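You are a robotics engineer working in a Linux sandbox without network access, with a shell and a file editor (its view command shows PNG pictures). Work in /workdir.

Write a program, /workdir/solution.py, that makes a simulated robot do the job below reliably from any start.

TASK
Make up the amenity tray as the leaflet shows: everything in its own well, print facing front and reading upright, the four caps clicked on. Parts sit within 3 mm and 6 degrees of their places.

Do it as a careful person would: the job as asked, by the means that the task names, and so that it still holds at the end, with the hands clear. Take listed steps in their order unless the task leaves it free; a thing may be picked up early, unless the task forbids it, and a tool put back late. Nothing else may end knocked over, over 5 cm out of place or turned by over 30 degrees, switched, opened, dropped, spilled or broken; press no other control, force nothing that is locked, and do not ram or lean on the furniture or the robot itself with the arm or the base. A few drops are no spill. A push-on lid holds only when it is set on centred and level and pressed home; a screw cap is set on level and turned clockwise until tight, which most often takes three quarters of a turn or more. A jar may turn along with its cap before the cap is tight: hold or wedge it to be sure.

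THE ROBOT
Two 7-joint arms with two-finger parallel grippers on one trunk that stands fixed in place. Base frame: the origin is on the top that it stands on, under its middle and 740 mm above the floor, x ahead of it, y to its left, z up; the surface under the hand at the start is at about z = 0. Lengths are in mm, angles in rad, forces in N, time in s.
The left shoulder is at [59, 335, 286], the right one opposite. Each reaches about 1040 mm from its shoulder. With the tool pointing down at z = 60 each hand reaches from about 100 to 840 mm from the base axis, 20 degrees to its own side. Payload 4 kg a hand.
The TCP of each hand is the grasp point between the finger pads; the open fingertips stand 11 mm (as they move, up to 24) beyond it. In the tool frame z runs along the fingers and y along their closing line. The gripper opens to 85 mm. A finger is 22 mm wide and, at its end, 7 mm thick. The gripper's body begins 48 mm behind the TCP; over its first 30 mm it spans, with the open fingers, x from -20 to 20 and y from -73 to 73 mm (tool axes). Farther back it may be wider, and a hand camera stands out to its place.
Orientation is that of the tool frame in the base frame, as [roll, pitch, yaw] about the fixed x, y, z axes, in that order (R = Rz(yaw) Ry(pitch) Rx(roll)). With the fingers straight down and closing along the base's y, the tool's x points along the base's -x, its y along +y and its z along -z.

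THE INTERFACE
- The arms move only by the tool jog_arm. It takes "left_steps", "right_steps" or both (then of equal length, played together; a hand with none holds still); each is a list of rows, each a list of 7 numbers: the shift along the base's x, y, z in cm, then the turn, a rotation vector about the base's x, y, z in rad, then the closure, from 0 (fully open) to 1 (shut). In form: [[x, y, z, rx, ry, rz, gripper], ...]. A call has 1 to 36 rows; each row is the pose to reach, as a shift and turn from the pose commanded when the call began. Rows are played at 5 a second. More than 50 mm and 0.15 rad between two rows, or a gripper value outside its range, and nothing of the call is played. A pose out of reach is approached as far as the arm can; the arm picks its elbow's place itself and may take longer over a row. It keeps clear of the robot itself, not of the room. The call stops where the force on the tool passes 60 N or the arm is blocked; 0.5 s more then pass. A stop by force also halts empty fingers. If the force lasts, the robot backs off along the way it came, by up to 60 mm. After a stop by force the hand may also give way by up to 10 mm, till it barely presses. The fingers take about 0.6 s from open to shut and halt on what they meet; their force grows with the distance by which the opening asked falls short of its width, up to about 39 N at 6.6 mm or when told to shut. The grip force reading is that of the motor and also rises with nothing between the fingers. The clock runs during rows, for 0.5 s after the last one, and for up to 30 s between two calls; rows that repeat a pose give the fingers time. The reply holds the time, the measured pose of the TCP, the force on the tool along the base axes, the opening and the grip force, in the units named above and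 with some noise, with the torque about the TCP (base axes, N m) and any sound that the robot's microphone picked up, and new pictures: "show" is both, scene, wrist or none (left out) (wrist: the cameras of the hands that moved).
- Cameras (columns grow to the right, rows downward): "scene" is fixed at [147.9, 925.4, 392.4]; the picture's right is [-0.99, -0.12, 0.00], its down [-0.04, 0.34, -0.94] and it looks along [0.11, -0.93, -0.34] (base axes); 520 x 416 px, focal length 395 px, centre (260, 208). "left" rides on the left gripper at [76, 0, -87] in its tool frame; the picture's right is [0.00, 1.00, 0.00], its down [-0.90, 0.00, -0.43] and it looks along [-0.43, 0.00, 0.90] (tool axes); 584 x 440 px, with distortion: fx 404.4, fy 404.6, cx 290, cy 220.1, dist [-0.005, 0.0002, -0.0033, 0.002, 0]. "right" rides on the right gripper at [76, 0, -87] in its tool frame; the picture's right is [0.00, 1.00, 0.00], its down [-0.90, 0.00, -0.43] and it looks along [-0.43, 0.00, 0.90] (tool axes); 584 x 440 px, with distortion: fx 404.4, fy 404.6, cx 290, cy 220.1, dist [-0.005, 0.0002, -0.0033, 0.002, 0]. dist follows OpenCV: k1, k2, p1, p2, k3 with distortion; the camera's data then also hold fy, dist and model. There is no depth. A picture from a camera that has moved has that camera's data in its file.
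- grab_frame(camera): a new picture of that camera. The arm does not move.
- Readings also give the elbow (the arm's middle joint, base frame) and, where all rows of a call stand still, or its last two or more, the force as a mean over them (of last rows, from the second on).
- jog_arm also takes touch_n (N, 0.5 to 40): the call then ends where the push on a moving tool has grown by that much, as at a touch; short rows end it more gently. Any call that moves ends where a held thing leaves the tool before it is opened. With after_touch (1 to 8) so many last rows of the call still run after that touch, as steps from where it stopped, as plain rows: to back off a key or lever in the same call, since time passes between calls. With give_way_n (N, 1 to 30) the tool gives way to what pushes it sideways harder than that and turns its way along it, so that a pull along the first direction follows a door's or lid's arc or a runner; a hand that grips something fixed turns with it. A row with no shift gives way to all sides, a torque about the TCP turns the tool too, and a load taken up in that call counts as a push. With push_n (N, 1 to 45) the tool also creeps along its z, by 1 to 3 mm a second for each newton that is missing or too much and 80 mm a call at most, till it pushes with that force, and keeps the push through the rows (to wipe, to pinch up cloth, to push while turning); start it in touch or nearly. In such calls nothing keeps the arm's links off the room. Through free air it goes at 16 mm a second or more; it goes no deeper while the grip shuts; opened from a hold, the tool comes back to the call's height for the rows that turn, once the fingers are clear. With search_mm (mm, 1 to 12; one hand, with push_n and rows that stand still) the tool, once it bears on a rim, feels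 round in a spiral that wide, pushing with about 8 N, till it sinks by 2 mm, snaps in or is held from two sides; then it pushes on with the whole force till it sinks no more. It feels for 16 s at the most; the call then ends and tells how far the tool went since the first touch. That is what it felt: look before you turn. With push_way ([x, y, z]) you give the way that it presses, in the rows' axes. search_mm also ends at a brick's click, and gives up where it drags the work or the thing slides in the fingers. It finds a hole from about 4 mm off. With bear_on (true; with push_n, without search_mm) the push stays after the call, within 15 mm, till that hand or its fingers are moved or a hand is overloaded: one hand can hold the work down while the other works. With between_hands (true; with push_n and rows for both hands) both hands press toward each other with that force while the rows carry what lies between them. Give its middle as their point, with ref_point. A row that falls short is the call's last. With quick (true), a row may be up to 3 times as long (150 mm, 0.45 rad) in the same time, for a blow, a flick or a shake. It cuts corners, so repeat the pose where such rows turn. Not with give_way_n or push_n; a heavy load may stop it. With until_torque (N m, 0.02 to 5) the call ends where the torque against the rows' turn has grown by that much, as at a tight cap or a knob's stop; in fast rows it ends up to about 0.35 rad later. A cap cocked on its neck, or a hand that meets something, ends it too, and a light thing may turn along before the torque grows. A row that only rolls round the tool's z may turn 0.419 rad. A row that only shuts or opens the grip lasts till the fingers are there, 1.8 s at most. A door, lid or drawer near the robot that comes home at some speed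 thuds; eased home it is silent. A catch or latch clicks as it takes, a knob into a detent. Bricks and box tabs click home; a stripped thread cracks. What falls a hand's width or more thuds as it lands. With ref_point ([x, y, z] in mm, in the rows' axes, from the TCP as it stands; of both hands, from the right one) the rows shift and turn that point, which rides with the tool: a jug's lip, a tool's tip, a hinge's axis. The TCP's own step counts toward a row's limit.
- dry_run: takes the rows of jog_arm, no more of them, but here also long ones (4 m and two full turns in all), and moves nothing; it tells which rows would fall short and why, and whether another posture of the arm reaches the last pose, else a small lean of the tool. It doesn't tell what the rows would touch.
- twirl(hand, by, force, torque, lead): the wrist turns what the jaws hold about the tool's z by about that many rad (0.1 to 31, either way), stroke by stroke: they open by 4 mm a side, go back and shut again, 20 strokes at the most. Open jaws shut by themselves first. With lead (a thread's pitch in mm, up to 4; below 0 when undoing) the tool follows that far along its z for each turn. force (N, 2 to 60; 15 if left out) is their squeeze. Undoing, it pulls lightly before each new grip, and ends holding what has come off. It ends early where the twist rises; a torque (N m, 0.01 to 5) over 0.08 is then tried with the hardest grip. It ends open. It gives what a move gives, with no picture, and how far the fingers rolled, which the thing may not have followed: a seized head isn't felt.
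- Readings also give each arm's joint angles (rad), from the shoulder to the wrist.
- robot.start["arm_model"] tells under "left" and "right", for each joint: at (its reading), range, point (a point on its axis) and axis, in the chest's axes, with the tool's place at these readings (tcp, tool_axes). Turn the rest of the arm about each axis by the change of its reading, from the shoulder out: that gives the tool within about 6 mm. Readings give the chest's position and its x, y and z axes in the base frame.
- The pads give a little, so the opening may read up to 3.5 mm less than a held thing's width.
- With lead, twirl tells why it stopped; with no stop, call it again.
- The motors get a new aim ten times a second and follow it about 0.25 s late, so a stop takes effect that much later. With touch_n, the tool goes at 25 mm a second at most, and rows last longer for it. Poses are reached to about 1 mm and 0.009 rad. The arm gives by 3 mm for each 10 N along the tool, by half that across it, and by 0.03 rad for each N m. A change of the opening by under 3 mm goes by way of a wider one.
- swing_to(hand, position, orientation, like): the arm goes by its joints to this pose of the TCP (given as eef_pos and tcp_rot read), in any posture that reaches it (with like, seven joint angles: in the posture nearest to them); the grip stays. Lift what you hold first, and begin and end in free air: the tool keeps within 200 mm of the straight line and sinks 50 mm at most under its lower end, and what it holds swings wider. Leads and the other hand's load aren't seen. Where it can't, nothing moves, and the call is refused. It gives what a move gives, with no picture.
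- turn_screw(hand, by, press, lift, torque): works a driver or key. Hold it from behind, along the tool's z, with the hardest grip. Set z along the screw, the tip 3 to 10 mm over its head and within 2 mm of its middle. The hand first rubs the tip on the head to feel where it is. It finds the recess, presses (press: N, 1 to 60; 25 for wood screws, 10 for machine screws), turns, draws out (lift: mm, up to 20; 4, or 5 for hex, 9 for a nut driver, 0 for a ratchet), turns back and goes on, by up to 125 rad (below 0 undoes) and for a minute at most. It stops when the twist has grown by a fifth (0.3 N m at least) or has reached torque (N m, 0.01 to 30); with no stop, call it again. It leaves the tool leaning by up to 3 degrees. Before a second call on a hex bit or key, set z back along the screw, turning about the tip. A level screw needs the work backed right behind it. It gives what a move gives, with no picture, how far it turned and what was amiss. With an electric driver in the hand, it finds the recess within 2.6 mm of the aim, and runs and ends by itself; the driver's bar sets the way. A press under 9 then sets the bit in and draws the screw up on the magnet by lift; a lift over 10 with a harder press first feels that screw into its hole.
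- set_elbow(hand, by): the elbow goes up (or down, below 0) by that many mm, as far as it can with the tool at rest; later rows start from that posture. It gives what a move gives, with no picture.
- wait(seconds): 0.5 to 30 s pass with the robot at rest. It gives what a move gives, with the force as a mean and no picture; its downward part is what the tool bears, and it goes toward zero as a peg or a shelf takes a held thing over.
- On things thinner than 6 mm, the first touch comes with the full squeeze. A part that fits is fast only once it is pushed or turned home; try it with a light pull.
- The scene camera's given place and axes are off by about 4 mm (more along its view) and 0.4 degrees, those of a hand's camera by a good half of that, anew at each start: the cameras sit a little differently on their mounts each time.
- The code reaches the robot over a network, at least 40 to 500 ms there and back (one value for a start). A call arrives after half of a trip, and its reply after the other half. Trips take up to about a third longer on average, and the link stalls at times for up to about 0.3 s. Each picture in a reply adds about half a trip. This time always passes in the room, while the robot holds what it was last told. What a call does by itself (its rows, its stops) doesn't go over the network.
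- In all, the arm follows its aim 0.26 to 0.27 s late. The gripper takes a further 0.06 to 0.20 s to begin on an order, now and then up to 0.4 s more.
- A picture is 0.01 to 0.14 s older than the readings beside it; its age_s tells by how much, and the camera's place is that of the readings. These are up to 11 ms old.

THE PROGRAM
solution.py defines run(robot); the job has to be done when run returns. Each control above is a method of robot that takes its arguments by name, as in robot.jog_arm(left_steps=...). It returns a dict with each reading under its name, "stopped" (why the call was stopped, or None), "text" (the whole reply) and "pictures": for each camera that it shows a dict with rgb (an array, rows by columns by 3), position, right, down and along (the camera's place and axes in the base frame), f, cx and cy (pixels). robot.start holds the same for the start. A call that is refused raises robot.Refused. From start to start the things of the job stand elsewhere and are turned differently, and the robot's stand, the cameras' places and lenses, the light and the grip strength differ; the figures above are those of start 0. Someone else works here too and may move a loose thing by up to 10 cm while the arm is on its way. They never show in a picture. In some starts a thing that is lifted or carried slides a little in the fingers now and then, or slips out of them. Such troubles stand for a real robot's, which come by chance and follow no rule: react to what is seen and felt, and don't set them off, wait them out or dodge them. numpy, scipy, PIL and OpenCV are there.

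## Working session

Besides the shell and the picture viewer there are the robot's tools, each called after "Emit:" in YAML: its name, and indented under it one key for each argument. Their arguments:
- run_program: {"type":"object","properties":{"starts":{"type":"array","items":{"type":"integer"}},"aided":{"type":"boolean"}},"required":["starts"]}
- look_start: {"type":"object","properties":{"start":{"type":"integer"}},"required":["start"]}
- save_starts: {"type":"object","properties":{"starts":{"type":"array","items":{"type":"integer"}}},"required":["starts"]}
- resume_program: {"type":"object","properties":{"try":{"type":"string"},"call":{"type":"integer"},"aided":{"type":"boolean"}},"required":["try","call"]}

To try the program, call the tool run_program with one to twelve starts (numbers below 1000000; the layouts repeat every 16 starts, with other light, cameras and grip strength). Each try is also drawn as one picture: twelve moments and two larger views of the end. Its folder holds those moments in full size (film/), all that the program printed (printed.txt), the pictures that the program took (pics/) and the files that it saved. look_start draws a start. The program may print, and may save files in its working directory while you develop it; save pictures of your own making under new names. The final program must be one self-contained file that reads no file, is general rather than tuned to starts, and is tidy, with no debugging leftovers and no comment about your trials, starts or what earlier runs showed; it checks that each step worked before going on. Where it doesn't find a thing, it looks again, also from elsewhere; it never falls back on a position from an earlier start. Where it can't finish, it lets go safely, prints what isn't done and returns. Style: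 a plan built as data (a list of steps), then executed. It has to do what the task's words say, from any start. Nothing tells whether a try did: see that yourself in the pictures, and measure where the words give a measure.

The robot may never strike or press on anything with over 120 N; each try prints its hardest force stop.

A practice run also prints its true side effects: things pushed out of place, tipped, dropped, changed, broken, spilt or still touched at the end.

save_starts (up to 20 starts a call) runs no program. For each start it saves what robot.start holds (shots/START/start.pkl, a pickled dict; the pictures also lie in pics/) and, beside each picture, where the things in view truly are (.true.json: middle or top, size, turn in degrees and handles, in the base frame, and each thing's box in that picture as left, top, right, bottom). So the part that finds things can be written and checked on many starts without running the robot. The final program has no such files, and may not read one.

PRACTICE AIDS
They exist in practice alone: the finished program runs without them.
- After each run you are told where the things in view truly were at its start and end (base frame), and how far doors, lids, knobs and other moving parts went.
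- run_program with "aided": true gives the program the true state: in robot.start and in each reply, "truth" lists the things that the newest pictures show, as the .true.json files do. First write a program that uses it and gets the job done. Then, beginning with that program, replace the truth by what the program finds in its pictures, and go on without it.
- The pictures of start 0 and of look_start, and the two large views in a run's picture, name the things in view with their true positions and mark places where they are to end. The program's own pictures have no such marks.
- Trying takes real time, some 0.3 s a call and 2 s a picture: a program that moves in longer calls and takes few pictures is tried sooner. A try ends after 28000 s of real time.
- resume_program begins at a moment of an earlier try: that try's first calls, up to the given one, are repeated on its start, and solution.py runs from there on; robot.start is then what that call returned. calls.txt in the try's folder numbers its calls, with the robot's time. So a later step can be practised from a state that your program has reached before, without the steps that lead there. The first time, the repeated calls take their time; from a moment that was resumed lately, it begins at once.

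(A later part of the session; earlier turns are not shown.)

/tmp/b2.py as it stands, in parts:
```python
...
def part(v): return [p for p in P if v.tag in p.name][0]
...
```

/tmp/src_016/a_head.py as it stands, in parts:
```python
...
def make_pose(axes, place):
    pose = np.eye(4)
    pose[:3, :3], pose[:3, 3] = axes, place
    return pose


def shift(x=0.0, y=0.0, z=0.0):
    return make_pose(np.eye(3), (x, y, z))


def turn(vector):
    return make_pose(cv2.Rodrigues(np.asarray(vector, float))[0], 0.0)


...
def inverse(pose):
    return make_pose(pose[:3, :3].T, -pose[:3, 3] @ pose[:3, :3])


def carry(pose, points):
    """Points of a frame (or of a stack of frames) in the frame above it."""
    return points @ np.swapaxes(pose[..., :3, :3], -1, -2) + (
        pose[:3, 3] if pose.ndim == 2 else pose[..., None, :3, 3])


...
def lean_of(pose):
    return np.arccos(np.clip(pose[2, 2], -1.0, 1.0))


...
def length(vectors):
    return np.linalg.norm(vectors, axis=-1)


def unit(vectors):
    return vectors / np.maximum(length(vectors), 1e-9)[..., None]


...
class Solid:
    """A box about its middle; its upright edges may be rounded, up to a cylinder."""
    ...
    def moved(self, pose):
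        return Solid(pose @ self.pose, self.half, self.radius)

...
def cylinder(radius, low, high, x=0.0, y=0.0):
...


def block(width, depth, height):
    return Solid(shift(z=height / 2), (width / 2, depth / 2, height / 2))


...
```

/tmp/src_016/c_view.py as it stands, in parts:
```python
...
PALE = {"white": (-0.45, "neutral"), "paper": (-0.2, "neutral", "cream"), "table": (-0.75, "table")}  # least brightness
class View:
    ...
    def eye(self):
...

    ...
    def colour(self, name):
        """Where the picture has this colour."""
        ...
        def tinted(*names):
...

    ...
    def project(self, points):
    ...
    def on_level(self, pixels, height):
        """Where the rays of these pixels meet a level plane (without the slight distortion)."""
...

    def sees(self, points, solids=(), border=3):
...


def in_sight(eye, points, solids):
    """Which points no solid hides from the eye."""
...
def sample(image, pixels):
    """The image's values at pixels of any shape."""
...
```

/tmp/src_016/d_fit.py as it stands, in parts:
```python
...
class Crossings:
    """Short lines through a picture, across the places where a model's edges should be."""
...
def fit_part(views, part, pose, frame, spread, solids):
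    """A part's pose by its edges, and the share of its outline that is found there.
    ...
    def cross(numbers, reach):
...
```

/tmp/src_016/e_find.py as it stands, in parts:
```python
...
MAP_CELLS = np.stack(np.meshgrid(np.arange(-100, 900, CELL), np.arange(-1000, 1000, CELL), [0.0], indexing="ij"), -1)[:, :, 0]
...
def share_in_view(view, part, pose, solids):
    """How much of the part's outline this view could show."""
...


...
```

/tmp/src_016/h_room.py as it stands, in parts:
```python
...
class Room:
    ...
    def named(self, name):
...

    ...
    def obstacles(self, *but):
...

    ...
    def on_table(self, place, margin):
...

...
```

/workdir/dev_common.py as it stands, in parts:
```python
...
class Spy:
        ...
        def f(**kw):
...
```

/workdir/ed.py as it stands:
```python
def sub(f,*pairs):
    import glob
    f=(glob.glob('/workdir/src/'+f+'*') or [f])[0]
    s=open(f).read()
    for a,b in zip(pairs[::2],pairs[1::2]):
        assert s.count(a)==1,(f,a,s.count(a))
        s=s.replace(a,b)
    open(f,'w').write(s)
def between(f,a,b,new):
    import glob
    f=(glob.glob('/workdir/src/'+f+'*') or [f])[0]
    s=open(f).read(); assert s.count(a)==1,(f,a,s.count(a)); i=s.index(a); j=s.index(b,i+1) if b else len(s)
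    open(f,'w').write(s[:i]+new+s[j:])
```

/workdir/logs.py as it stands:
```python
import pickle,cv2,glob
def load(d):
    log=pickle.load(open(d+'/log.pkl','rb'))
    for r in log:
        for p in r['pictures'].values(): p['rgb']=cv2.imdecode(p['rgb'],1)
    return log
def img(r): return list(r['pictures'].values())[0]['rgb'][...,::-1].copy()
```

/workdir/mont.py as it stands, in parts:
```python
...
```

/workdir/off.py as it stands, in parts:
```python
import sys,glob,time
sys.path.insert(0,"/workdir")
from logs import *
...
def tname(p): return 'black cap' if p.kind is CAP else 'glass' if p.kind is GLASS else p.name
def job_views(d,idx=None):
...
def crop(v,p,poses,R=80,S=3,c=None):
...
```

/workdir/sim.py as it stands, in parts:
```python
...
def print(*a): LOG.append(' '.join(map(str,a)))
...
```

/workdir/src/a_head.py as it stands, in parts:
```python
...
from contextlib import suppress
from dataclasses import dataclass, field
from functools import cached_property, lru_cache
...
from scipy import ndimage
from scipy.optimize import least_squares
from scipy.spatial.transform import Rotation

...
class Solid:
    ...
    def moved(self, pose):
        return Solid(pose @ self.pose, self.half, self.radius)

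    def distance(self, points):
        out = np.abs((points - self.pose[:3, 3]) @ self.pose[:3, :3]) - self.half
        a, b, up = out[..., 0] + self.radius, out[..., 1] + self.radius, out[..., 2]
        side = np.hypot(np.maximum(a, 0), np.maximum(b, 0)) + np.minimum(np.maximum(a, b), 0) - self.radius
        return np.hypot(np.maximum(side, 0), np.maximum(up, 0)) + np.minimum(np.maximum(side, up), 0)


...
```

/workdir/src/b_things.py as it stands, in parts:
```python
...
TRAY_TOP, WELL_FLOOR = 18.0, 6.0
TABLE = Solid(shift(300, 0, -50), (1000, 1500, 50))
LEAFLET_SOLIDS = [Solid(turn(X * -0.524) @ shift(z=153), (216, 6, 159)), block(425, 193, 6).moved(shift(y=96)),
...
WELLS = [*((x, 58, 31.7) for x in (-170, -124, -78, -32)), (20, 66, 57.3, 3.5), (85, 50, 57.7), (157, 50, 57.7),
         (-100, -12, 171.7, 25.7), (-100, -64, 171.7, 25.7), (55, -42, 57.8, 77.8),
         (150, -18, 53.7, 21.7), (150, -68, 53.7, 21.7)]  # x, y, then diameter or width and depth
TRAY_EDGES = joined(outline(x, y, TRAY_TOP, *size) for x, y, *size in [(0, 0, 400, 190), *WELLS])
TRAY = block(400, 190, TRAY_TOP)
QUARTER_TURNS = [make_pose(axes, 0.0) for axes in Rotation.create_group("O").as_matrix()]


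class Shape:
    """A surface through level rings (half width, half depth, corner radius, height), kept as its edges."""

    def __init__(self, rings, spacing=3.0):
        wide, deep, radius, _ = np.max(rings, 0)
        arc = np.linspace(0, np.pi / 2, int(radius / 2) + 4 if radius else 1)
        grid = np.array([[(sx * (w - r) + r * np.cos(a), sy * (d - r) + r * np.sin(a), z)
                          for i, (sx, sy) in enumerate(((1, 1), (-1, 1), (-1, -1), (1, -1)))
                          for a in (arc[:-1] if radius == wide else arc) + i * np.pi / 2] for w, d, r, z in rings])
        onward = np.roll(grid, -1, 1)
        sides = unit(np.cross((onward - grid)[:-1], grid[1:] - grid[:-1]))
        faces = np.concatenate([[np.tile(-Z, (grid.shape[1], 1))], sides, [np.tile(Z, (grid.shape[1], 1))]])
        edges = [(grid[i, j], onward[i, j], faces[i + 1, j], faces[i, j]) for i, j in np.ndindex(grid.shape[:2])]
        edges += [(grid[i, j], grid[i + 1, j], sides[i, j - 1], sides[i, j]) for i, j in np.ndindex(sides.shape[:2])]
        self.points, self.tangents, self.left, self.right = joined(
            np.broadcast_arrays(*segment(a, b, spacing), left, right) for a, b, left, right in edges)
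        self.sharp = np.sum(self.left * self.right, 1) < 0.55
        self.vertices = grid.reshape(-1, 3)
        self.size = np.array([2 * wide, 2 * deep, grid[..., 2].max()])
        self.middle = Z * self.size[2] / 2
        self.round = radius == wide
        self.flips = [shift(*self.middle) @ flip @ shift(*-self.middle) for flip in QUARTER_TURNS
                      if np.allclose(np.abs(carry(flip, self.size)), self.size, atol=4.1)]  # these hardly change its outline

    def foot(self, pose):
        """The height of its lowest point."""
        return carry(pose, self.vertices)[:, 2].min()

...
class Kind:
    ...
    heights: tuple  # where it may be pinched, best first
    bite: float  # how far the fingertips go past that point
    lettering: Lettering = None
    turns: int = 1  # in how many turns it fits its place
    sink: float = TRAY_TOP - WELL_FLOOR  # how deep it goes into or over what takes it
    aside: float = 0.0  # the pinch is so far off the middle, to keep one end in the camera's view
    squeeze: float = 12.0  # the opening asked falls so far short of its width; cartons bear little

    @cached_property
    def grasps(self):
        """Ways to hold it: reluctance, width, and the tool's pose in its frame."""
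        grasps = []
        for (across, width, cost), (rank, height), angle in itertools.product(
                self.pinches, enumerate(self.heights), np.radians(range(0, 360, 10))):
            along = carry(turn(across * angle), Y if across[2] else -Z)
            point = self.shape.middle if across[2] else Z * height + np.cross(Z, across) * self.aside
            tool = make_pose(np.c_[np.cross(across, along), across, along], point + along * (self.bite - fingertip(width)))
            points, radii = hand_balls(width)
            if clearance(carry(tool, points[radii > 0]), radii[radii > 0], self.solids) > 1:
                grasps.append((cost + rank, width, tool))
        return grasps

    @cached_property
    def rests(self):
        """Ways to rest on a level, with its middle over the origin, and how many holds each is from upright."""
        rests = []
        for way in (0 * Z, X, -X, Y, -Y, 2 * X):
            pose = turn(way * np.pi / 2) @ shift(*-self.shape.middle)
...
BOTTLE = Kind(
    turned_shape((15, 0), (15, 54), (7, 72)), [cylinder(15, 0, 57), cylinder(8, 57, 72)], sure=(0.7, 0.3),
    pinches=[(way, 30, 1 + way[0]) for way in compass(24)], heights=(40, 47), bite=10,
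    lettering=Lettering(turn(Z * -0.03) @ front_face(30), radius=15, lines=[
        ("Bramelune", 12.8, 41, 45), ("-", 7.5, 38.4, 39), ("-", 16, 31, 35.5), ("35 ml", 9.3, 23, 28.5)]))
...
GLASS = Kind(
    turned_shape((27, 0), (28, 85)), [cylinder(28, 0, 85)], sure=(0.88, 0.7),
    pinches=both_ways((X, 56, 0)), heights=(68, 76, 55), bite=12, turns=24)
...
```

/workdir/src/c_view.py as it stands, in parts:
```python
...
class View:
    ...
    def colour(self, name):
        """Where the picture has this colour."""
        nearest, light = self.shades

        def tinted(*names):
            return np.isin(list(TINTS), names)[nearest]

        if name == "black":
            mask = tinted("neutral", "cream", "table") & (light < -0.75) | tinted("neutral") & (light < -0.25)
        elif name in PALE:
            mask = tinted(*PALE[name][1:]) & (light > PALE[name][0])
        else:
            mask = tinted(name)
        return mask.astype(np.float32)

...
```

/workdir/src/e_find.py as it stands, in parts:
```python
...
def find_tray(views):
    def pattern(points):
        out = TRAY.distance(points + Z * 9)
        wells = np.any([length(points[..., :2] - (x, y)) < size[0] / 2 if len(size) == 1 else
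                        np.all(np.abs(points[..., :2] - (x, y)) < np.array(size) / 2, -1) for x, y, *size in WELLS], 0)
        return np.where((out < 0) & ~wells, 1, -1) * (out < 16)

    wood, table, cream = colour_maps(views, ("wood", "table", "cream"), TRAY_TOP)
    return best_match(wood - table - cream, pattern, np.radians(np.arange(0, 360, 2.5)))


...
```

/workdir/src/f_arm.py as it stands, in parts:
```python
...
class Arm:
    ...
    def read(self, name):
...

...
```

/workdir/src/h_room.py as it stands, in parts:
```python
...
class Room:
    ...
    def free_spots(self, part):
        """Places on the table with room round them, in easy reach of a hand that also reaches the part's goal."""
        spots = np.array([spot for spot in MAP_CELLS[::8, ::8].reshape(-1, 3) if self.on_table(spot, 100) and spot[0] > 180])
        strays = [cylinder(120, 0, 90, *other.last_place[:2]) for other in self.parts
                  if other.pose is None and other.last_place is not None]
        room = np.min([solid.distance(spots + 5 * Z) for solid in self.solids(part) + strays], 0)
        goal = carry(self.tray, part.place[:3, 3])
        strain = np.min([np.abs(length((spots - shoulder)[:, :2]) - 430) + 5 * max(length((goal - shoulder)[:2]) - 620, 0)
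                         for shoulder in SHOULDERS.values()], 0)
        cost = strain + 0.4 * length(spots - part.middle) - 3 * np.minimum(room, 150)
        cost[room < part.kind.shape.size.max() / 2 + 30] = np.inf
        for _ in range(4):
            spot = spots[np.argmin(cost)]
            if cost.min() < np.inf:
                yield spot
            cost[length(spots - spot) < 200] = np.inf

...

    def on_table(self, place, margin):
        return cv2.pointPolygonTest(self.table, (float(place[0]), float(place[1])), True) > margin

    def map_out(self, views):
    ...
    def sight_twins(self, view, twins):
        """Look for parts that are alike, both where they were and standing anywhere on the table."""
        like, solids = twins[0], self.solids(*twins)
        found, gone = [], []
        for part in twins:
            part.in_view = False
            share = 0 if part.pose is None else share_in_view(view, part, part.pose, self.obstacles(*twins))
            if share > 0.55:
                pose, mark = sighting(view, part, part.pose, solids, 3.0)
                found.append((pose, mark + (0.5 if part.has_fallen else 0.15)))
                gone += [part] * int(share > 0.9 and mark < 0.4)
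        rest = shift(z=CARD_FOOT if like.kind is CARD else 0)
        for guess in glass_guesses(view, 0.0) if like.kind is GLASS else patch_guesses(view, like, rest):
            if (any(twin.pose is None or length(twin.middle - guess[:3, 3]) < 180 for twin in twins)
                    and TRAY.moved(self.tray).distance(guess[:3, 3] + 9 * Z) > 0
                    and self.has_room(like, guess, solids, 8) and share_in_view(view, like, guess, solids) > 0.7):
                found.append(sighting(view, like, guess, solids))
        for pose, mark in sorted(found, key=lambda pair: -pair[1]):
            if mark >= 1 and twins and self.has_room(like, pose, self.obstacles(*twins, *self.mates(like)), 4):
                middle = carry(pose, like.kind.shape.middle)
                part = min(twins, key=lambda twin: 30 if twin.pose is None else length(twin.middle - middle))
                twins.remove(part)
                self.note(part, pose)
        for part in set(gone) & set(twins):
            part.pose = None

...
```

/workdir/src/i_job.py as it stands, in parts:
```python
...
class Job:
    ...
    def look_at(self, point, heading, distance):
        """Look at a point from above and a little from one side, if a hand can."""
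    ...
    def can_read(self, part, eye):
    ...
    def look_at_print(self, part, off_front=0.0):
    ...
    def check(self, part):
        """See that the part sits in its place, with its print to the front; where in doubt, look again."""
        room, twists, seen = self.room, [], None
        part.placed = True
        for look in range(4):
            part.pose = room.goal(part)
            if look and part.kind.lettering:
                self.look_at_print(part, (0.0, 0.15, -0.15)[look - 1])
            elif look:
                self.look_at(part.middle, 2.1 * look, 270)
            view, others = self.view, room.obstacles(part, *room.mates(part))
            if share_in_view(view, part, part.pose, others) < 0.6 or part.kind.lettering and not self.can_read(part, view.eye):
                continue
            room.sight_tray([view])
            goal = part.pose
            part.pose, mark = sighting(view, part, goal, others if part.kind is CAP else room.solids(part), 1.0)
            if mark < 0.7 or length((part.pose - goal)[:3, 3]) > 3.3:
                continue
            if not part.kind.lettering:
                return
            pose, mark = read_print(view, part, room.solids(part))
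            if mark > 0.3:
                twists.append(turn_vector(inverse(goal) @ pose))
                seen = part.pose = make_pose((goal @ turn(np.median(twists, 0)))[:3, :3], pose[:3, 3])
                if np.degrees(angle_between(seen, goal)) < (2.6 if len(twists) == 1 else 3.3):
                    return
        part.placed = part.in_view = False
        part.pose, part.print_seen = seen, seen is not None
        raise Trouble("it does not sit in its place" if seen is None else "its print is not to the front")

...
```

```bash
cd /workdir && cat > src/e_stray.py <<'EOF'
# ------------------------------------------------------------------ finding what has fallen

class Evidence:
    """What a picture tells of a lost part: 1 where it has the part's colour, -1 where not, 0 where it can't tell."""

    def __init__(self, view, part, room):
        ground = view.on_level(np.dstack(np.meshgrid(*(np.arange(1.5, size, 4) for size in view.size))), 0.0)

        def not_behind(solids):
            free = in_sight(view.eye, ground, [solid.swollen(3) for solid in solids]) & room.on_table(ground, 3)
            return cv2.resize(free.astype(np.float32), tuple(view.size)) * view.open_field

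        pale = part.colour in ("white", "cream")
        unlike = [other for other in room.parts
                  if other.colour != part.colour and not (pale and (other.kind is BOTTLE or other.colour == "white"))]
        self.view = view
        self.own = view.colour("glass" if part.kind is GLASS else part.colour) * not_behind(room.obstacles(part, *unlike))
        self.own = cv2.morphologyEx(self.own, cv2.MORPH_OPEN, np.ones((3, 3)))
        if part.kind is BOTTLE:
            near = cv2.dilate(self.own, np.ones((int(32 * view.focal[0] / view.eye[2]),) * 2))
            self.own = np.maximum(self.own, near * view.colour("paper") * not_behind(room.obstacles(part)))
        self.own = cv2.morphologyEx(self.own, cv2.MORPH_CLOSE, np.ones((5, 5)))
        self.votes = self.own - (1 - self.own) * not_behind(room.obstacles(part))

    def spots(self, part):
        """Where patches of the colour lie that are large enough to be the part."""
        _, _, stats, centres = cv2.connectedComponentsWithStats((self.own > 0.5).astype(np.uint8))
        places = self.view.on_level(centres[1:], 18.0)
        areas = stats[1:, cv2.CC_STAT_AREA] * (length(places - self.view.eye) / self.view.focal[0]) ** 2
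        return list(places[areas > 0.25 * np.prod(np.sort(part.kind.shape.size)[1:])])


def tumbled_guesses(evidence, part, spot, count=24):
    """Poses near a spot, in any attitude, at which the part best covers its colour in all the pictures."""
    shape, chance = part.kind.shape, np.random.default_rng(0)
    points = chance.permutation(shape.points)[:90] - shape.middle

    def merits(axes, middles, votes):
        placed = points @ np.swapaxes(axes, -1, -2) + middles[..., None, :]
        foot = placed[..., 2].min(-1)
        agreed = np.mean([sample(image, each.view.project(placed)).mean(-1) for each, image in zip(evidence, votes)], 0)
        return agreed - 0.1 * np.maximum(-foot, 0) - 0.001 * foot

    def blurred(width):
        return [cv2.GaussianBlur(each.votes, (0, 0), width) for each in evidence]

    resting = [(turn(Z * yaw) @ rest)[:3, :3] for _, rest in part.kind.rests for yaw in chance.uniform(-np.pi, np.pi, 500)]
    axes = np.concatenate([resting, Rotation.random(3000, 0).as_matrix()])
    middles = spot + chance.normal(size=(len(axes), 3)) * (6 + 0.12 * shape.size.max())
    middles[:, 2] = chance.choice([0, 0, WELL_FLOOR, TRAY_TOP, 30], len(axes)) - (axes[:, 2] @ points.T).min(1)
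    best = np.argsort(-merits(axes, middles, blurred(4)))[:count]
    axes, middles = axes[best], middles[best]
    for step in np.geomspace(6, 0.3, 16):
        steps = chance.normal(size=(count, 60, 6)) * step * (np.arange(60) > 0)[:, None]
        levers = np.hypot(np.roll(shape.size, 1), np.roll(shape.size, 2)) / 3
        axes = axes[:, None] @ Rotation.from_rotvec(steps[..., 3:].reshape(-1, 3) / levers).as_matrix().reshape(count, -1, 3, 3)
        middles = middles[:, None] + steps[..., :3]
        marks = merits(axes, middles, blurred(0.7 + 0.5 * step))
        best = np.arange(count), marks.argmax(1)
        axes, middles, marks = axes[best], middles[best], marks[best]
    return [(marks[i], make_pose(axes[i], middles[i]) @ shift(*-shape.middle)) for i in np.argsort(-marks)]


def fit_tumbled(views, part, pose, solids, slack):
    """As fit_part, for a part that may be off in every way."""
    shape = part.kind.shape
    turns = 2 * slack / np.hypot(np.roll(shape.size, 1), np.roll(shape.size, 2)) * (1, 1, not shape.round)
    return fit_part(views, part, pose, pose @ shift(*shape.middle), (slack, slack, slack, *turns), solids)


def hollow_mark(views, part, pose, solids):
    """How much more plainly than by chance the pictures show the edge of the part's hollow where this pose has it."""
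    (points, tangents), facing, chance = part.kind.hollow
    mark = 0.0
    for view in views:
        seen = view.sees(carry(pose, points), solids)
        if seen.any() and (not facing or facing * unit(carry(inverse(pose), view.eye) - points.mean(0))[2] > 0.25):
            strength = np.percentile(Crossings(view, pose, points[seen], tangents[seen], 1).strength.max(1), 60)
            mark += np.tanh(np.log(strength / chance + 1e-6))
    return mark


def at_rest(part, pose):
    """The pose laid flat if it nearly lies flat, and a round part's turned so that its x is level."""
    shape = part.kind.shape
    up = pose[2, :3]
    nearest = np.round(0.51 * up / np.abs(up).max())
    if shape.round and not nearest[2]:
        nearest = unit(up * (1, 1, 0))
    if nearest @ up > 0.997:
        pose = pose @ shift(*shape.middle) @ turn(np.cross(nearest, up)) @ shift(*-shape.middle)
    level = min((0.0, WELL_FLOOR, TRAY_TOP), key=lambda level: abs(level - shape.foot(pose)))
    if abs(level - shape.foot(pose)) < 2 or shape.foot(pose) < 0:
        pose = shift(z=level - shape.foot(pose)) @ pose
    return pose @ turn(Z * np.arctan2(-pose[2, 0], pose[2, 1])) if shape.round else pose


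EOF
cat > /tmp/e.py <<'EOF'
import sys; sys.path.insert(0,'/workdir')
from ed import *
sub('a_','''    def distance(self, points):
        out =''','''    def swollen(self, by):
        return Solid(self.pose, tuple(np.add(self.half, by)), self.radius and self.radius + by)

    def distance(self, points):
        out =''')
sub('h_','''    def on_table(self, place, margin):
        return cv2.pointPolygonTest(self.table, (float(place[0]), float(place[1])), True) > margin
''','''    def on_table(self, places, margin):
        corners = self.table[:, 0]
        inward = unit(np.roll(corners, -1, 0) - corners)[:, ::-1] * (-1, 1)
        return np.min(places[..., :2] @ inward.T - np.sum(corners * inward, 1), -1) > margin
''','''        spots = np.array([spot for spot in MAP_CELLS[::8, ::8].reshape(-1, 3) if self.on_table(spot, 100) and spot[0] > 180])
''','''        spots = MAP_CELLS[::8, ::8].reshape(-1, 3)
        spots = spots[self.on_table(spots, 100) & (spots[:, 0] > 180)]
''')
sub('c_','''        elif name in PALE:''','''        elif name == "glass":  # it darkens the table behind it
            plain = tinted("table")
            for _ in range(3):
                shade = light - cv2.blur(light * plain, (151, 151)) / (cv2.blur(np.float32(plain), (151, 151)) + 1e-6)
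                plain = tinted("table") & (shade > -0.04)
            mask = tinted("table") & (shade < -0.11)
        elif name in PALE:''')
sub('i_','''            if look and part.kind.lettering:
                self.look_at_print(part, (0.0, 0.15, -0.15)[look - 1])
            elif look:
                self.look_at(part.middle, 2.1 * look, 270)
''','''            if look and not (part.kind.lettering and self.look_at_print(part, (0.0, 0.15, -0.15)[look - 1])):
                self.look_at(part.middle, 2.1 * look, 270)
''','''            if share_in_view(view, part, part.pose, others) < 0.6 or part.kind.lettering and not self.can_read(part, view.eye):
''','''            legible = part.kind.lettering and self.can_read(part, view.eye)
            if share_in_view(view, part, part.pose, others) < 0.6 or part.kind.lettering and not (legible or look):
''','''            if not part.kind.lettering:
                return
''','''            if not legible:
                return
''')
EOF
python3 /tmp/e.py; cat > /tmp/f.py <<'EOF'
exec(open('/workdir/off.py').read())
ims=[]; out={}
for d in sorted(glob.glob('drops/*'),key=lambda d:d.split('_')[1])[int(sys.argv[1])::2]:
    if sys.argv[2:] and not any(a in d for a in sys.argv[2:]): continue
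    vs=list(job_views(d).values()); room=vs[0].room; p=room.named(vs[0].tag[5:]); room.in_hand=None
    known=[q.middle for q in room.parts if q.pose is not None and q.kind is p.kind and q is not p]
    tr=[t for t in vs[0].truth if tname(p) in t['name'] and all(length(m-t['centre'])>8 for m in known)]
    if not tr or len(vs)<3: print(d,'no truth',len(vs)); continue
    c0=vs[1].on_level(vs[1].centre,15); t=min(tr,key=lambda t:length(c0-t['centre'])); c=np.array(t['centre']); t0=time.time()
    sp=Evidence(vs[0],p,room).spots(p); room=vs[-1].room; p=room.named(p.name); ev=[Evidence(v,p,room) for v in vs]; s=min(sp or [c+.1],key=lambda s:length(s-c))
    if length(s-c)>60: s=c+.1
    gs=tumbled_guesses(ev,p,s); fs=[(m,*fit_tumbled(vs,p,g,room.obstacles(p),1.5)) for m,g in gs[:6]]
    m,P,sup=max(fs,key=lambda f:f[0]+f[2]); P,sup=fit_tumbled(vs,p,P,room.obstacles(p),.7); out[d]=P
    print('%-18s n%d %d d%2d m %.2f sup %.2f err %s tilt %3d/%3d foot %4.1f %.0fs'%(d[6:],len(vs),len(sp),length((s-c)[:2]),m,sup,(carry(P,p.kind.shape.middle)-c).round(1),np.degrees(lean_of(P)),t['tilt'],p.kind.shape.foot(P),time.time()-t0),flush=True)
    cv2.imwrite('v/d_%s.png'%d[6:],np.vstack([np.hstack([crop(v,p,[P,gs[0][1]],100,2,c) for v in vs[1:]]),np.hstack([cv2.resize(np.dstack([np.uint8(127+127*e.votes)]*3),(400,300)) for e in ev[1:]])]))
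pickle.dump(out,open('/tmp/poses%s.pkl'%sys.argv[1],'wb'))
EOF
export OMP_NUM_THREADS=1 OPENBLAS_NUM_THREADS=1; python3 /tmp/f.py 0 > /tmp/f0.txt 2>&1 & python3 /tmp/f.py 1 > /tmp/f1.txt 2>&1; wait; cat /tmp/f0.txt /tmp/f1.txt | sort -t_ -k2 | sed 's/  */ /g'
```

```text
5_bathgel n4 1 d 2 m 0.72 sup 0.82 err [ 0.5 1. -0.2] tilt 88/ 90 foot -0.9 2s
11_bathgel n4 1 d 6 m 0.74 sup 0.84 err [ 0.8 1.5 -0.3] tilt 88/ 90 foot -1.1 3s
14_bathgel n4 1 d 8 m 0.52 sup 0.57 err [ 1.3 -0.1 1.8] tilt 5/ 0 foot 0.6 2s
15_bathgel n4 1 d 9 m 0.58 sup 0.50 err [0.1 1.5 2.9] tilt 11/ 0 foot 0.6 2s
9_bluedentalkit n4 1 d 7 m 0.50 sup 0.49 err [-4.5 7.5 9.8] tilt 41/ 94 foot 5.4 2s
5_bluedentalkit n4 1 d10 m 0.74 sup 0.39 err [ 9.2 -0.1 -3.9] tilt 150/ 18 foot 9.5 2s
13_bluedentalkit n4 1 d 1 m 0.47 sup 0.73 err [-3.1 -2.5 3.3] tilt 165/ 90 foot -0.6 2s
14_bluedentalkit n4 1 d 6 m 0.71 sup 0.55 err [ 8.2 -0.8 -5.1] tilt 149/ 90 foot 7.2 2s
11_bluedentalkit n4 1 d 9 m 0.63 sup 0.96 err [0.5 0.4 0.7] tilt 15/ 15 foot -0.0 2s
15_bluedentalkit n4 1 d11 m 0.45 sup 0.95 err [0.7 0.4 0.5] tilt 168/ 11 foot 0.4 2s
drops/13_capofthebathge no truth 1
drops/3_capofthebathge no truth 1
drops/13_capofthebodylo no truth 1
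drops/3_capofthebodylo no truth 1
drops/9_capofthebodylo no truth 1
9_capofthecondit n4 2 d 0 m 0.47 sup 0.60 err [ 0.5 -1.1 1.5] tilt 98/ 0 foot -2.9 2s
13_capofthecondit n4 3 d 1 m 0.58 sup 0.66 err [-2.9 -0.6 3.9] tilt 74/180 foot -1.1 2s
3_capoftheshampo n4 2 d 3 m 0.78 sup 0.67 err [-0.7 0.6 -1.6] tilt 76/ 0 foot -0.4 2s
15_capoftheshampo n4 1 d 5 m 0.63 sup 0.63 err [0.2 0. 1. ] tilt 107/ 0 foot -4.1 2s
drops/9_capoftheshampo no truth 4
5_conditioner n4 2 d 3 m 0.82 sup 0.88 err [0.5 1. 0.5] tilt 89/ 90 foot -0.1 3s
15_conditioner n4 6 d 0 m 0.62 sup 0.55 err [-0.8 -0.2 -0.3] tilt 179/ 0 foot -0.4 3s
14_conditioner n4 6 d 0 m 0.79 sup 0.87 err [-0.4 0.6 -0.2] tilt 88/ 90 foot -0.9 3s
5_cottonpadsbox n4 1 d 1 m 0.58 sup 0.33 err [1. 2.9 6.7] tilt 1/ 63 foot -0.8 2s
13_cottonpadsbox n4 1 d 9 m 0.41 sup 0.63 err [ 0.3 0.7 -0.1] tilt 3/ 90 foot -3.9 2s
15_leftglass n4 4 d28 m 0.84 sup 0.92 err [-0.5 -0.6 0.2] tilt 90/ 90 foot -0.9 2s
13_leftglass n4 5 d25 m 0.90 sup 0.96 err [ 1.2 0.3 -0.1] tilt 90/ 90 foot -0.3 2s
14_leftglass n4 5 d26 m 0.76 sup 0.91 err [ 0.2 -0.9 -0.3] tilt 89/ 90 foot -0.2 2s
11_leftglass n4 6 d35 m 0.87 sup 0.91 err [-1.4 0. -1. ] tilt 90/ 90 foot -1.2 2s
5_rightglass n4 5 d12 m 0.89 sup 0.95 err [-0.5 -0.8 -0.2] tilt 88/ 90 foot -0.0 2s
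14_shampoo n4 1 d 1 m 0.64 sup 0.83 err [-1.1 -0.9 -0.3] tilt 88/ 90 foot -1.1 3s
13_shampoo n4 1 d 2 m 0.62 sup 0.87 err [-0.1 -1.5 0.2] tilt 79/ 81 foot -1.2 2s
9_showercapbox n4 1 d 7 m 0.51 sup 0.60 err [-1.1 -1.8 2.9] tilt 2/ 90 foot 0.5 2s
5_showercapbox n4 1 d 8 m 0.38 sup 0.97 err [-1.1 -0.2 0.2] tilt 0/ 0 foot 0.1 2s
5_soapdish n4 1 d 0 m 0.61 sup 0.43 err [ -4. -12. 29.5] tilt 73/ 0 foot -1.2 2s
9_soapdish n4 1 d 6 m 0.80 sup 0.50 err [-7.5 3.8 13. ] tilt 91/ 0 foot 1.8 3s
11_soapdish n3 1 d15 m 0.64 sup 0.45 err [ 0.5 -5.8 -0.7] tilt 77/ 90 foot -0.4 2s
9_welcomecard n4 1 d 8 m 0.62 sup 0.40 err [ 6.7 -13.9 25.4] tilt 89/ 90 foot 2.2 3s
5_welcomecard n4 1 d 8 m 0.67 sup 0.22 err [ 3.6 -9.8 17.2] tilt 90/ 75 foot 6.2 3s
11_welcomecard n4 1 d 1 m 0.54 sup 0.35 err [-2.9 -0.6 25.4] tilt 72/104 foot -1.0 3s
15_welcomecard n4 1 d 7 m 0.61 sup 0.42 err [ 2.7 5. 28. ] tilt 137/ 70 foot 5.3 3s
3_whitedentalkit n4 1 d 3 m 0.55 sup 0.56 err [-5.4 1.5 15. ] tilt 16/180 foot 11.8 2s
5_whitedentalkit n4 1 d 8 m 0.61 sup 0.88 err [0.7 0.6 0.5] tilt 0/ 0 foot 0.3 2s
11_whitedentalkit n4 1 d14 m 0.41 sup 0.43 err [-4.7 -0.7 15.1] tilt 20/ 0 foot 10.7 2s
13_yellowsoap n4 1 d 4 m 0.72 sup 0.32 err [-5.5 -5.8 19.5] tilt 117/ 0 foot -1.1 2s
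```

```bash
cd /workdir && cat > /tmp/e.py <<'EOF'
import sys; sys.path.insert(0,'/workdir')
from ed import *
sub('a_','from scipy.spatial.transform','from scipy.spatial import ConvexHull\nfrom scipy.spatial.transform')
sub('b_','''    def foot(self, pose):''','''    @cached_property
    def skin(self):
        """Points spread evenly over its surface, and their normals."""
        hull, chance = ConvexHull(self.vertices), np.random.default_rng(0)
        corners = self.vertices[hull.simplices]
        areas = length(np.cross(corners[:, 1] - corners[:, 0], corners[:, 2] - corners[:, 0]))
        faces = chance.choice(len(areas), 6000, p=areas / areas.sum())
        points = np.einsum("ni,nij->nj", chance.dirichlet((1, 1, 1), len(faces)), corners[faces])
        means, _ = kmeans2(np.c_[points, 5 * hull.equations[faces, :3]], 160, minit="++", seed=0)
        return means[:, :3], unit(means[:, 3:])

    def foot(self, pose):''')
sub('a_','from scipy.optimize','from scipy.cluster.vq import kmeans2\nfrom scipy.optimize')
sub('e_stray','''    points = chance.permutation(shape.points)[:90] - shape.middle
''','''    points, normals = shape.skin[0] - shape.middle, shape.skin[1]
''','''        agreed = np.mean([sample(image, each.view.project(placed)).mean(-1) for each, image in zip(evidence, votes)], 0)
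''','''        agreed = 0
        for each, image in zip(evidence, votes):
            facing = np.abs((unit(each.view.eye - middles)[..., None, :] @ axes)[..., 0, :] @ normals.T)
            agreed = agreed + np.mean(sample(image, each.view.project(placed)) * facing, -1) * 2 / len(evidence)
''')
EOF
python3 /tmp/e.py; cat > /tmp/f.sh <<'EOF'
cd /workdir; export OMP_NUM_THREADS=1 OPENBLAS_NUM_THREADS=1; python3 /tmp/f.py 0 "$@" > /tmp/f0.txt 2>&1 & python3 /tmp/f.py 1 "$@" > /tmp/f1.txt 2>&1; wait; cat /tmp/f0.txt /tmp/f1.txt | grep -v "no truth" | sort -t_ -k2 | sed 's/  */ /g'
EOF
bash /tmp/f.sh | cut -d' ' -f1,5- | paste - - 
```

```text
5_bathgel 2 m 1.03 sup 0.83 err [ 0.5 1. -0.2] tilt 88/ 90 foot -0.9 3s	11_bathgel 6 m 1.02 sup 0.84 err [ 0.8 1.5 -0.3] tilt 88/ 90 foot -1.1 3s
14_bathgel 8 m 0.49 sup 0.72 err [-0.2 -0.4 -0.6] tilt 1/ 0 foot -1.0 3s	15_bathgel 9 m 0.51 sup 0.84 err [-0.3 0.8 0.3] tilt 0/ 0 foot 0.2 3s
9_bluedentalkit 7 m 0.64 sup 0.51 err [-4.2 6.2 7.5] tilt 100/ 94 foot 7.0 3s	5_bluedentalkit m 0.99 sup 0.80 err [1. 0.2 0.3] tilt 108/ 18 foot 19.0 3s
13_bluedentalkit 1 m 0.96 sup 0.77 err [-0.9 -0.9 1.5] tilt 88/ 90 foot 1.2 3s	14_bluedentalkit 6 m 1.13 sup 0.97 err [-0.4 0.5 -0.3] tilt 91/ 90 foot 17.5 3s
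11_bluedentalkit 9 m 0.88 sup 0.71 err [0.7 0.6 1.7] tilt 91/ 15 foot 2.1 3s	15_bluedentalkit m 0.68 sup 0.78 err [0.9 0.2 1.7] tilt 104/ 11 foot 1.8 3s
9_capofthecondit 0 m 0.69 sup 1.00 err [-0.3 -0.1 -1.1] tilt 0/ 0 foot -0.7 3s	13_capofthecondit 1 m 0.73 sup 0.99 err [-0.6 -0.6 0.1] tilt 0/180 foot 0.5 3s
3_capoftheshampo 3 m 0.95 sup 1.00 err [-1. 0.6 -0.7] tilt 0/ 0 foot 5.7 3s	15_capoftheshampo 5 m 0.94 sup 1.00 err [ 0.6 0.6 -0.7] tilt 0/ 0 foot -0.4 3s
5_conditioner 3 m 1.08 sup 0.88 err [0.5 1. 0.4] tilt 88/ 90 foot -0.3 3s	15_conditioner 0 m 0.53 sup 0.87 err [-0.9 -0.2 1. ] tilt 0/ 0 foot 1.0 3s
14_conditioner 0 m 1.08 sup 0.86 err [-0.4 0.6 -0.2] tilt 88/ 90 foot -0.8 3s	5_cottonpadsbox 1 m 1.02 sup 0.93 err [-0.8 -0.1 0.5] tilt 62/ 63 foot -0.4 3s
13_cottonpadsbox 9 m 0.67 sup 0.98 err [0.5 0.7 0.5] tilt 90/ 90 foot 0.4 3s	15_leftglass m 0.92 sup 0.93 err [-0.5 -0.6 0.2] tilt 90/ 90 foot -0.9 3s
13_leftglass m 0.98 sup 0.97 err [ 1.2 0.3 -0.1] tilt 90/ 90 foot -0.3 3s	14_leftglass m 0.84 sup 0.90 err [ 0.2 -0.9 -0.3] tilt 89/ 90 foot -0.2 3s
11_leftglass m 0.99 sup 0.84 err [-1.7 0.2 -0.9] tilt 90/ 90 foot -1.2 3s	5_rightglass m 0.95 sup 0.96 err [-0.3 -0.9 -0.3] tilt 90/ 90 foot -0.3 3s
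14_shampoo 1 m 0.96 sup 0.83 err [-1.1 -0.9 -0.3] tilt 88/ 90 foot -1.1 3s	13_shampoo 2 m 0.92 sup 0.87 err [-0.1 -1.5 0.2] tilt 79/ 81 foot -1.2 3s
9_showercapbox 7 m 0.75 sup 0.96 err [ 0.4 -1.1 0.2] tilt 89/ 90 foot 0.1 2s	5_showercapbox 8 m 0.63 sup 0.75 err [-0.3 2. 1. ] tilt 89/ 0 foot 2.8 3s
5_soapdish 0 m 0.94 sup 0.63 err [-0.6 -0.2 3. ] tilt 9/ 0 foot -2.0 3s	9_soapdish 6 m 1.00 sup 0.63 err [ 0.1 -0.5 0.3] tilt 43/ 0 foot -0.7 3s
11_soapdish m 0.55 sup 0.48 err [-4.8 -2.3 11.2] tilt 91/ 90 foot 13.0 2s	9_welcomecard 8 m 1.34 sup 0.88 err [ 5.7 -1.6 -0.6] tilt 91/ 90 foot -1.5 3s
5_welcomecard 8 m 1.46 sup 0.97 err [-0.8 -0.8 0.2] tilt 103/ 75 foot 0.5 3s	11_welcomecard 1 m 1.02 sup 0.94 err [-0.6 0.1 0.6] tilt 75/104 foot 0.5 3s
15_welcomecard 7 m 1.48 sup 0.90 err [-1.1 -0.3 -0.9] tilt 110/ 70 foot -0.6 3s	3_whitedentalkit 3 m 1.08 sup 0.83 err [-1. 0.6 -1.3] tilt 83/180 foot -1.6 3s
5_whitedentalkit 8 m 0.97 sup 0.76 err [0.5 0.7 1.7] tilt 91/ 0 foot 1.9 3s	11_whitedentalkit m 0.85 sup 0.67 err [-0.1 0.4 -1.7] tilt 82/ 0 foot -2.3 3s
13_yellowsoap 4 m 1.19 sup 0.92 err [0.2 1. 0.3] tilt 0/ 0 foot 0.5 3s	
```

```bash
cd /workdir && python3 -c "
import cv2,numpy as np
ims=[cv2.imread('v/d_%s.png'%n) for n in '9_soapdish 11_soapdish 9_bluedentalkit 9_welcomecard'.split()]
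ims=[np.pad(i,((0,0),(0,1200-i.shape[1]),(0,0))) for i in ims]
cv2.imwrite('v/a.png',cv2.resize(np.vstack([np.hstack(ims[:2]),np.hstack(ims[2:])]),None,fx=.62,fy=.62,interpolation=cv2.INTER_AREA))"
```

```text
(no output)
```

View /workdir/v/a.png

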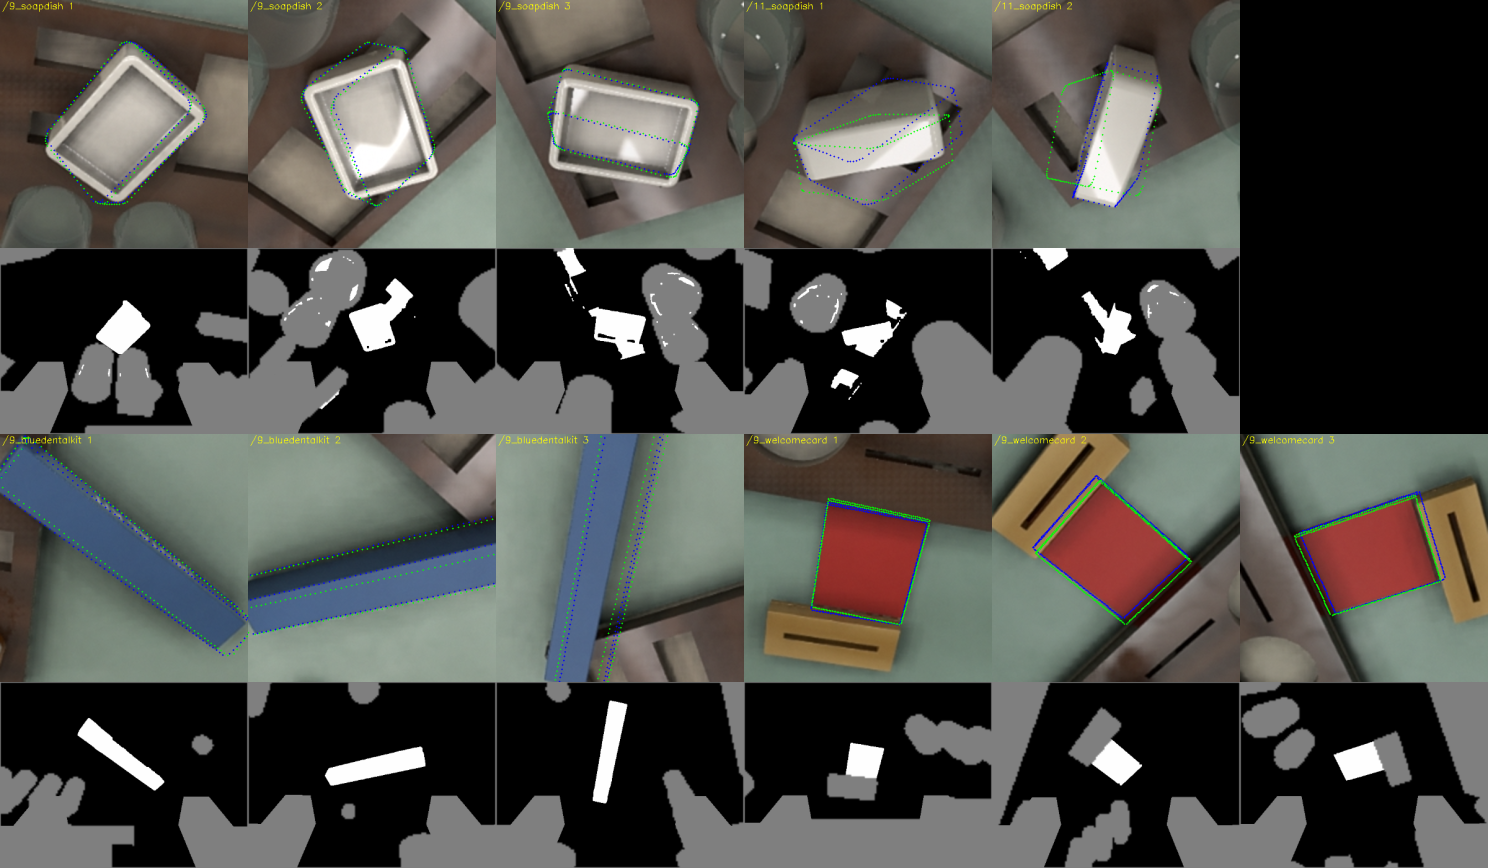

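```bash
cd /workdir && cat > /tmp/e.py <<'EOF'
import sys; sys.path.insert(0,'/workdir')
from ed import *
sub('a_','import dataclass, field','import dataclass, field, replace',
'return Solid(pose @ self.pose, self.half, self.radius)','return replace(self, pose=pose @ self.pose)')
sub('b_','''TRAY = block(400, 190, TRAY_TOP)
''','','''class Shape:''','''class Tray(Solid):
    """A slab with the wells sunk into it."""
    GRID = np.dstack([*np.meshgrid(np.arange(-200, 201), np.arange(-95, 96)), np.full((191, 401), 50)])
    FROM_WALL = -np.float32([
        (block(*size, 100) if size[1:] else cylinder(size[0] / 2, 0, 100)).distance(grid - (x, y, 0))
        for grid in [GRID] for x, y, *size in WELLS]).min(0)

    def distance(self, points):
        local = carry(inverse(self.pose), points) + self.half
        return np.maximum(super().distance(points), np.minimum(sample(self.FROM_WALL, local[..., :2]), local[..., 2] - WELL_FLOOR))


SLAB = block(400, 190, TRAY_TOP)
TRAY = Tray(SLAB.pose, SLAB.half)


class Shape:''')
between('e_find','        out = TRAY.distance(points + Z * 9)','    wood, table, cream','''        return np.where(TRAY.distance(points + Z * 9) < 0, 1, -1) * (SLAB.distance(points) < 16)

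''')
sub('h_','TRAY.moved(self.tray).distance(guess[:3, 3] + 9 * Z) > 0','SLAB.moved(self.tray).distance(guess[:3, 3] + Z) > 0')
between('e_stray','def tumbled_guesses','def hollow_mark','''def tumbled_guesses(evidence, part, spot, tray):
    """Poses near a spot, in any attitude, at which the part covers its colour in all the pictures; and how well."""
    shape, chance = part.kind.shape, np.random.default_rng(0)
    points, normals = shape.skin[0] - shape.middle, shape.skin[1]

    def fittest(poses, blur):
        """The best of each row of poses (of the part's middle), and their marks."""
        placed = carry(poses, points)
        gap = np.minimum(placed[..., ::2, 2], tray.distance(placed[..., ::2, :])).min(-1)
        marks = np.minimum(0.05 * gap, -0.002 * gap)
        for each in evidence:
            facing = np.abs((unit(each.view.eye - poses[..., None, :3, 3]) @ poses[..., :3, :3])[..., 0, :] @ normals.T)
            votes = sample(cv2.GaussianBlur(each.votes, (0, 0), blur), each.view.project(placed))
            marks += np.mean(votes * facing, -1) * 2 / len(evidence)
        return poses[np.arange(len(poses)), marks.argmax(1)], marks.max(1)

    def stirred(poses, count, step, flat):
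        """Rows of poses round each one, the first unchanged; flat ones only slide."""
        steps = chance.normal(size=(len(poses), count, 6)) * step * np.linspace(0, 1.5, count)[:, None]
        steps[..., 3:] = steps[..., 3:] / shape.levers @ np.swapaxes(poses[:, :3, :3], 1, 2)
        steps[..., 2:5] *= not flat
        rows = np.repeat(poses[:, None], count, 1)
        rows[..., :3, :3] = Rotation.from_rotvec(steps[..., 3:].reshape(-1, 3)).as_matrix().reshape(-1, count, 3, 3) @ rows[..., :3, :3]
        rows[..., :3, 3] += steps[..., :3]
        return rows

    def refined(poses, flat):
        poses, marks = fittest(stirred(np.array(poses), 200, np.repeat([10, shape.levers.max()], 3), flat), 4)
        for step in np.geomspace(7, 0.4, 14):
            poses, marks = fittest(stirred(poses, 25 if flat else 60, step, flat), 0.7 + 0.5 * step)
        return list(zip(marks, poses))

    resting = [shift(*spot[:2], level) @ rest @ shift(*shape.middle) for _, rest in part.kind.rests for level in LEVELS]
    found = refined(resting, flat=True) + refined([shift(*spot) @ way for way in QUARTER_TURNS], flat=False)
    found += refined(max(found, key=lambda pair: pair[0])[1] @ np.array(QUARTER_TURNS), flat=False)
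    return [(mark, pose @ shift(*-shape.middle)) for mark, pose in sorted(found, key=lambda pair: -pair[0])]


def find_tumbled(views, part, spot, room):
    """The pose in which a part lies near a spot, or None if the pictures don't show it there."""
    shape, solids = part.kind.shape, room.obstacles(part)

    def fitted(pose, slack):
        spread = slack * np.r_[1, 1, 1, (1, 1, not shape.round) / shape.levers]
        pose, support = fit_part(views, part, pose, pose @ shift(*shape.middle), spread, solids)
        return support + 0.05 * (lean_of(at_rest(part, pose) @ inverse(pose)) > 1e-6), pose

    def span(pose):
        return carry(pose, shape.vertices) @ np.array(list(itertools.product((-1, 0, 1), repeat=3))).T

    fits, tried = [], []
    for mark, guess in tumbled_guesses([Evidence(view, part, room) for view in views], part, spot, TRAY.moved(room.tray)):
        if mark > 0.25 and len(tried) < 8 and all(np.abs(span(guess).max(0) - old).max() > 3 for old in tried):
            tried.append(span(guess).max(0))
            support, pose = fitted(guess, 1.5)
            fits.append((support + 0.4 * mark, pose))
    if not fits:
        return None
    pose = max(fits, key=lambda pair: pair[0])[1]
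    flips = {tuple(np.abs(flip[:3, :3] @ shape.size).round()): flip for flip in shape.flips if not shape.round}
    support, pose = max((fitted(at_rest(part, pose @ flip), 0.7) for flip in [np.eye(4), *flips.values()]), key=lambda pair: pair[0])
    pose = at_rest(part, pose)
    return support, max(fits, key=lambda pair: pair[0])[0] - support, pose


''')
sub('b_','''        self.round = radius == wide
''','''        self.levers = np.hypot(np.roll(self.size, 1), np.roll(self.size, 2)) / 2  # how far it reaches from each axis
        self.round = radius == wide
''','''TABLE = Solid''','''LEVELS = (0.0, WELL_FLOOR, TRAY_TOP)
TABLE = Solid''')
sub('e_stray','min((0.0, WELL_FLOOR, TRAY_TOP),','min(LEVELS,')
between('/tmp/f.py','    gs=tumbled','    print(\'%-18s','''    sup,m,P=find_tumbled(vs,p,s,room); out[d]=P; m/=.4; gs=[(0,P)]
''')
EOF
python3 /tmp/e.py; bash /tmp/f.sh | sed 's/ n[0-9].* m / /; s/tilt //; s/foot //; s/err //' | paste - - 
```

```text
5_bathgel 1.09 sup 0.85 [0.5 0.9 0. ] 89/ 90 -0.0 5s	11_bathgel 1.06 sup 0.87 [0.8 1.4 0. ] 89/ 90 -0.0 6s
14_bathgel 0.53 sup 0.74 [-0.2 -0.1 0. ] 0/ 0 -0.0 6s	15_bathgel 0.48 sup 0.89 [-0.2 0.8 0. ] 0/ 0 -0.0 5s
9_bluedentalkit 0.72 sup 0.49 [-3.6 5.8 9. ] 64/ 94 6.0 6s	5_bluedentalkit 1.02 sup 0.95 [ 0.4 0.1 -0.1] 17/ 18 18.0 6s
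13_bluedentalkit 0.94 sup 0.82 [-0.9 -0.9 0. ] 89/ 90 0.0 6s	14_bluedentalkit 1.15 sup 1.02 [-0.5 0.5 0. ] 90/ 90 18.0 5s
11_bluedentalkit 0.82 sup 0.95 [0.5 0.4 0.8] 15/ 15 0.0 5s	15_bluedentalkit 0.64 sup 0.97 [0.8 0.3 0.5] 12/ 11 0.0 5s
9_capofthecondit 0.69 sup 1.05 [-0.3 -0.1 -0.5] 0/ 0 -0.0 5s	13_capofthecondit 0.72 sup 1.03 [-0.7 -0.5 -0.5] 0/180 -0.0 5s
3_capoftheshampo 0.94 sup 1.05 [-1. 0.6 -0.5] 0/ 0 6.0 5s	15_capoftheshampo 0.94 sup 1.05 [ 0.6 0.6 -0.5] 0/ 0 -0.0 5s
5_conditioner 1.05 sup 0.93 [0.5 1. 0. ] 89/ 90 -0.0 6s	15_conditioner 0.43 sup 0.90 [-0.9 -0.1 0. ] 0/ 0 -0.0 6s
14_conditioner 1.09 sup 0.91 [-0.4 0.6 0. ] 89/ 90 -0.0 6s	5_cottonpadsbox 1.03 sup 0.92 [-0.8 -0.1 0.9] 117/ 63 0.0 5s
13_cottonpadsbox 0.66 sup 1.03 [0.6 0.7 0. ] 90/ 90 0.0 5s	15_leftglass 0.92 sup 0.97 [-0.5 -0.5 1. ] 90/ 90 -0.0 4s
13_leftglass 0.98 sup 1.01 [1.2 0.3 0. ] 90/ 90 -0.0 5s	14_leftglass 0.81 sup 0.96 [ 0.2 -0.9 -0. ] 89/ 90 -0.0 4s
11_leftglass 0.98 sup 0.95 [-1.4 0.1 0. ] 90/ 90 -0.0 5s	5_rightglass 0.97 sup 1.00 [-0.3 -0.9 0. ] 90/ 90 -0.0 4s
14_shampoo 1.02 sup 0.86 [-1.1 -0.9 0. ] 89/ 90 -0.0 5s	13_shampoo 0.95 sup 0.92 [-0.2 -1.6 1.5] 79/ 81 -0.0 5s
9_showercapbox 0.74 sup 1.01 [ 0.4 -1.1 0. ] 89/ 90 0.0 4s	5_showercapbox 0.60 sup 1.02 [-1.1 -0.2 0. ] 0/ 0 0.0 4s
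5_soapdish 0.99 sup 0.67 [-0.2 -0.1 5.9] 9/ 0 0.0 5s	9_soapdish 1.00 sup 0.69 [0.1 0.2 0.9] 169/ 0 13.9 5s
11_soapdish 0.50 sup 0.90 [-0.8 0.4 0. ] 90/ 90 18.0 4s	9_welcomecard 1.43 sup 0.91 [ 5.8 -1.6 -0.5] 90/ 90 0.0 5s
5_welcomecard 1.48 sup 0.95 [-0.8 -0.8 -0.3] 103/ 75 0.0 5s	11_welcomecard 1.01 sup 0.94 [-0.6 0.1 0.1] 75/104 0.0 6s
15_welcomecard 1.46 sup 0.91 [-1.1 -0.3 -0.3] 110/ 70 0.0 6s	3_whitedentalkit 0.94 sup 0.99 [-0.6 0.5 0. ] 179/180 0.0 6s
5_whitedentalkit 0.63 sup 0.93 [0.7 0.6 0. ] 179/ 0 0.0 6s	11_whitedentalkit 0.37 sup 0.85 [0.4 0.6 0. ] 179/ 0 0.0 6s
13_yellowsoap 1.18 sup 0.97 [ 0.2 1. -0.5] 0/ 0 0.0 5s	
```

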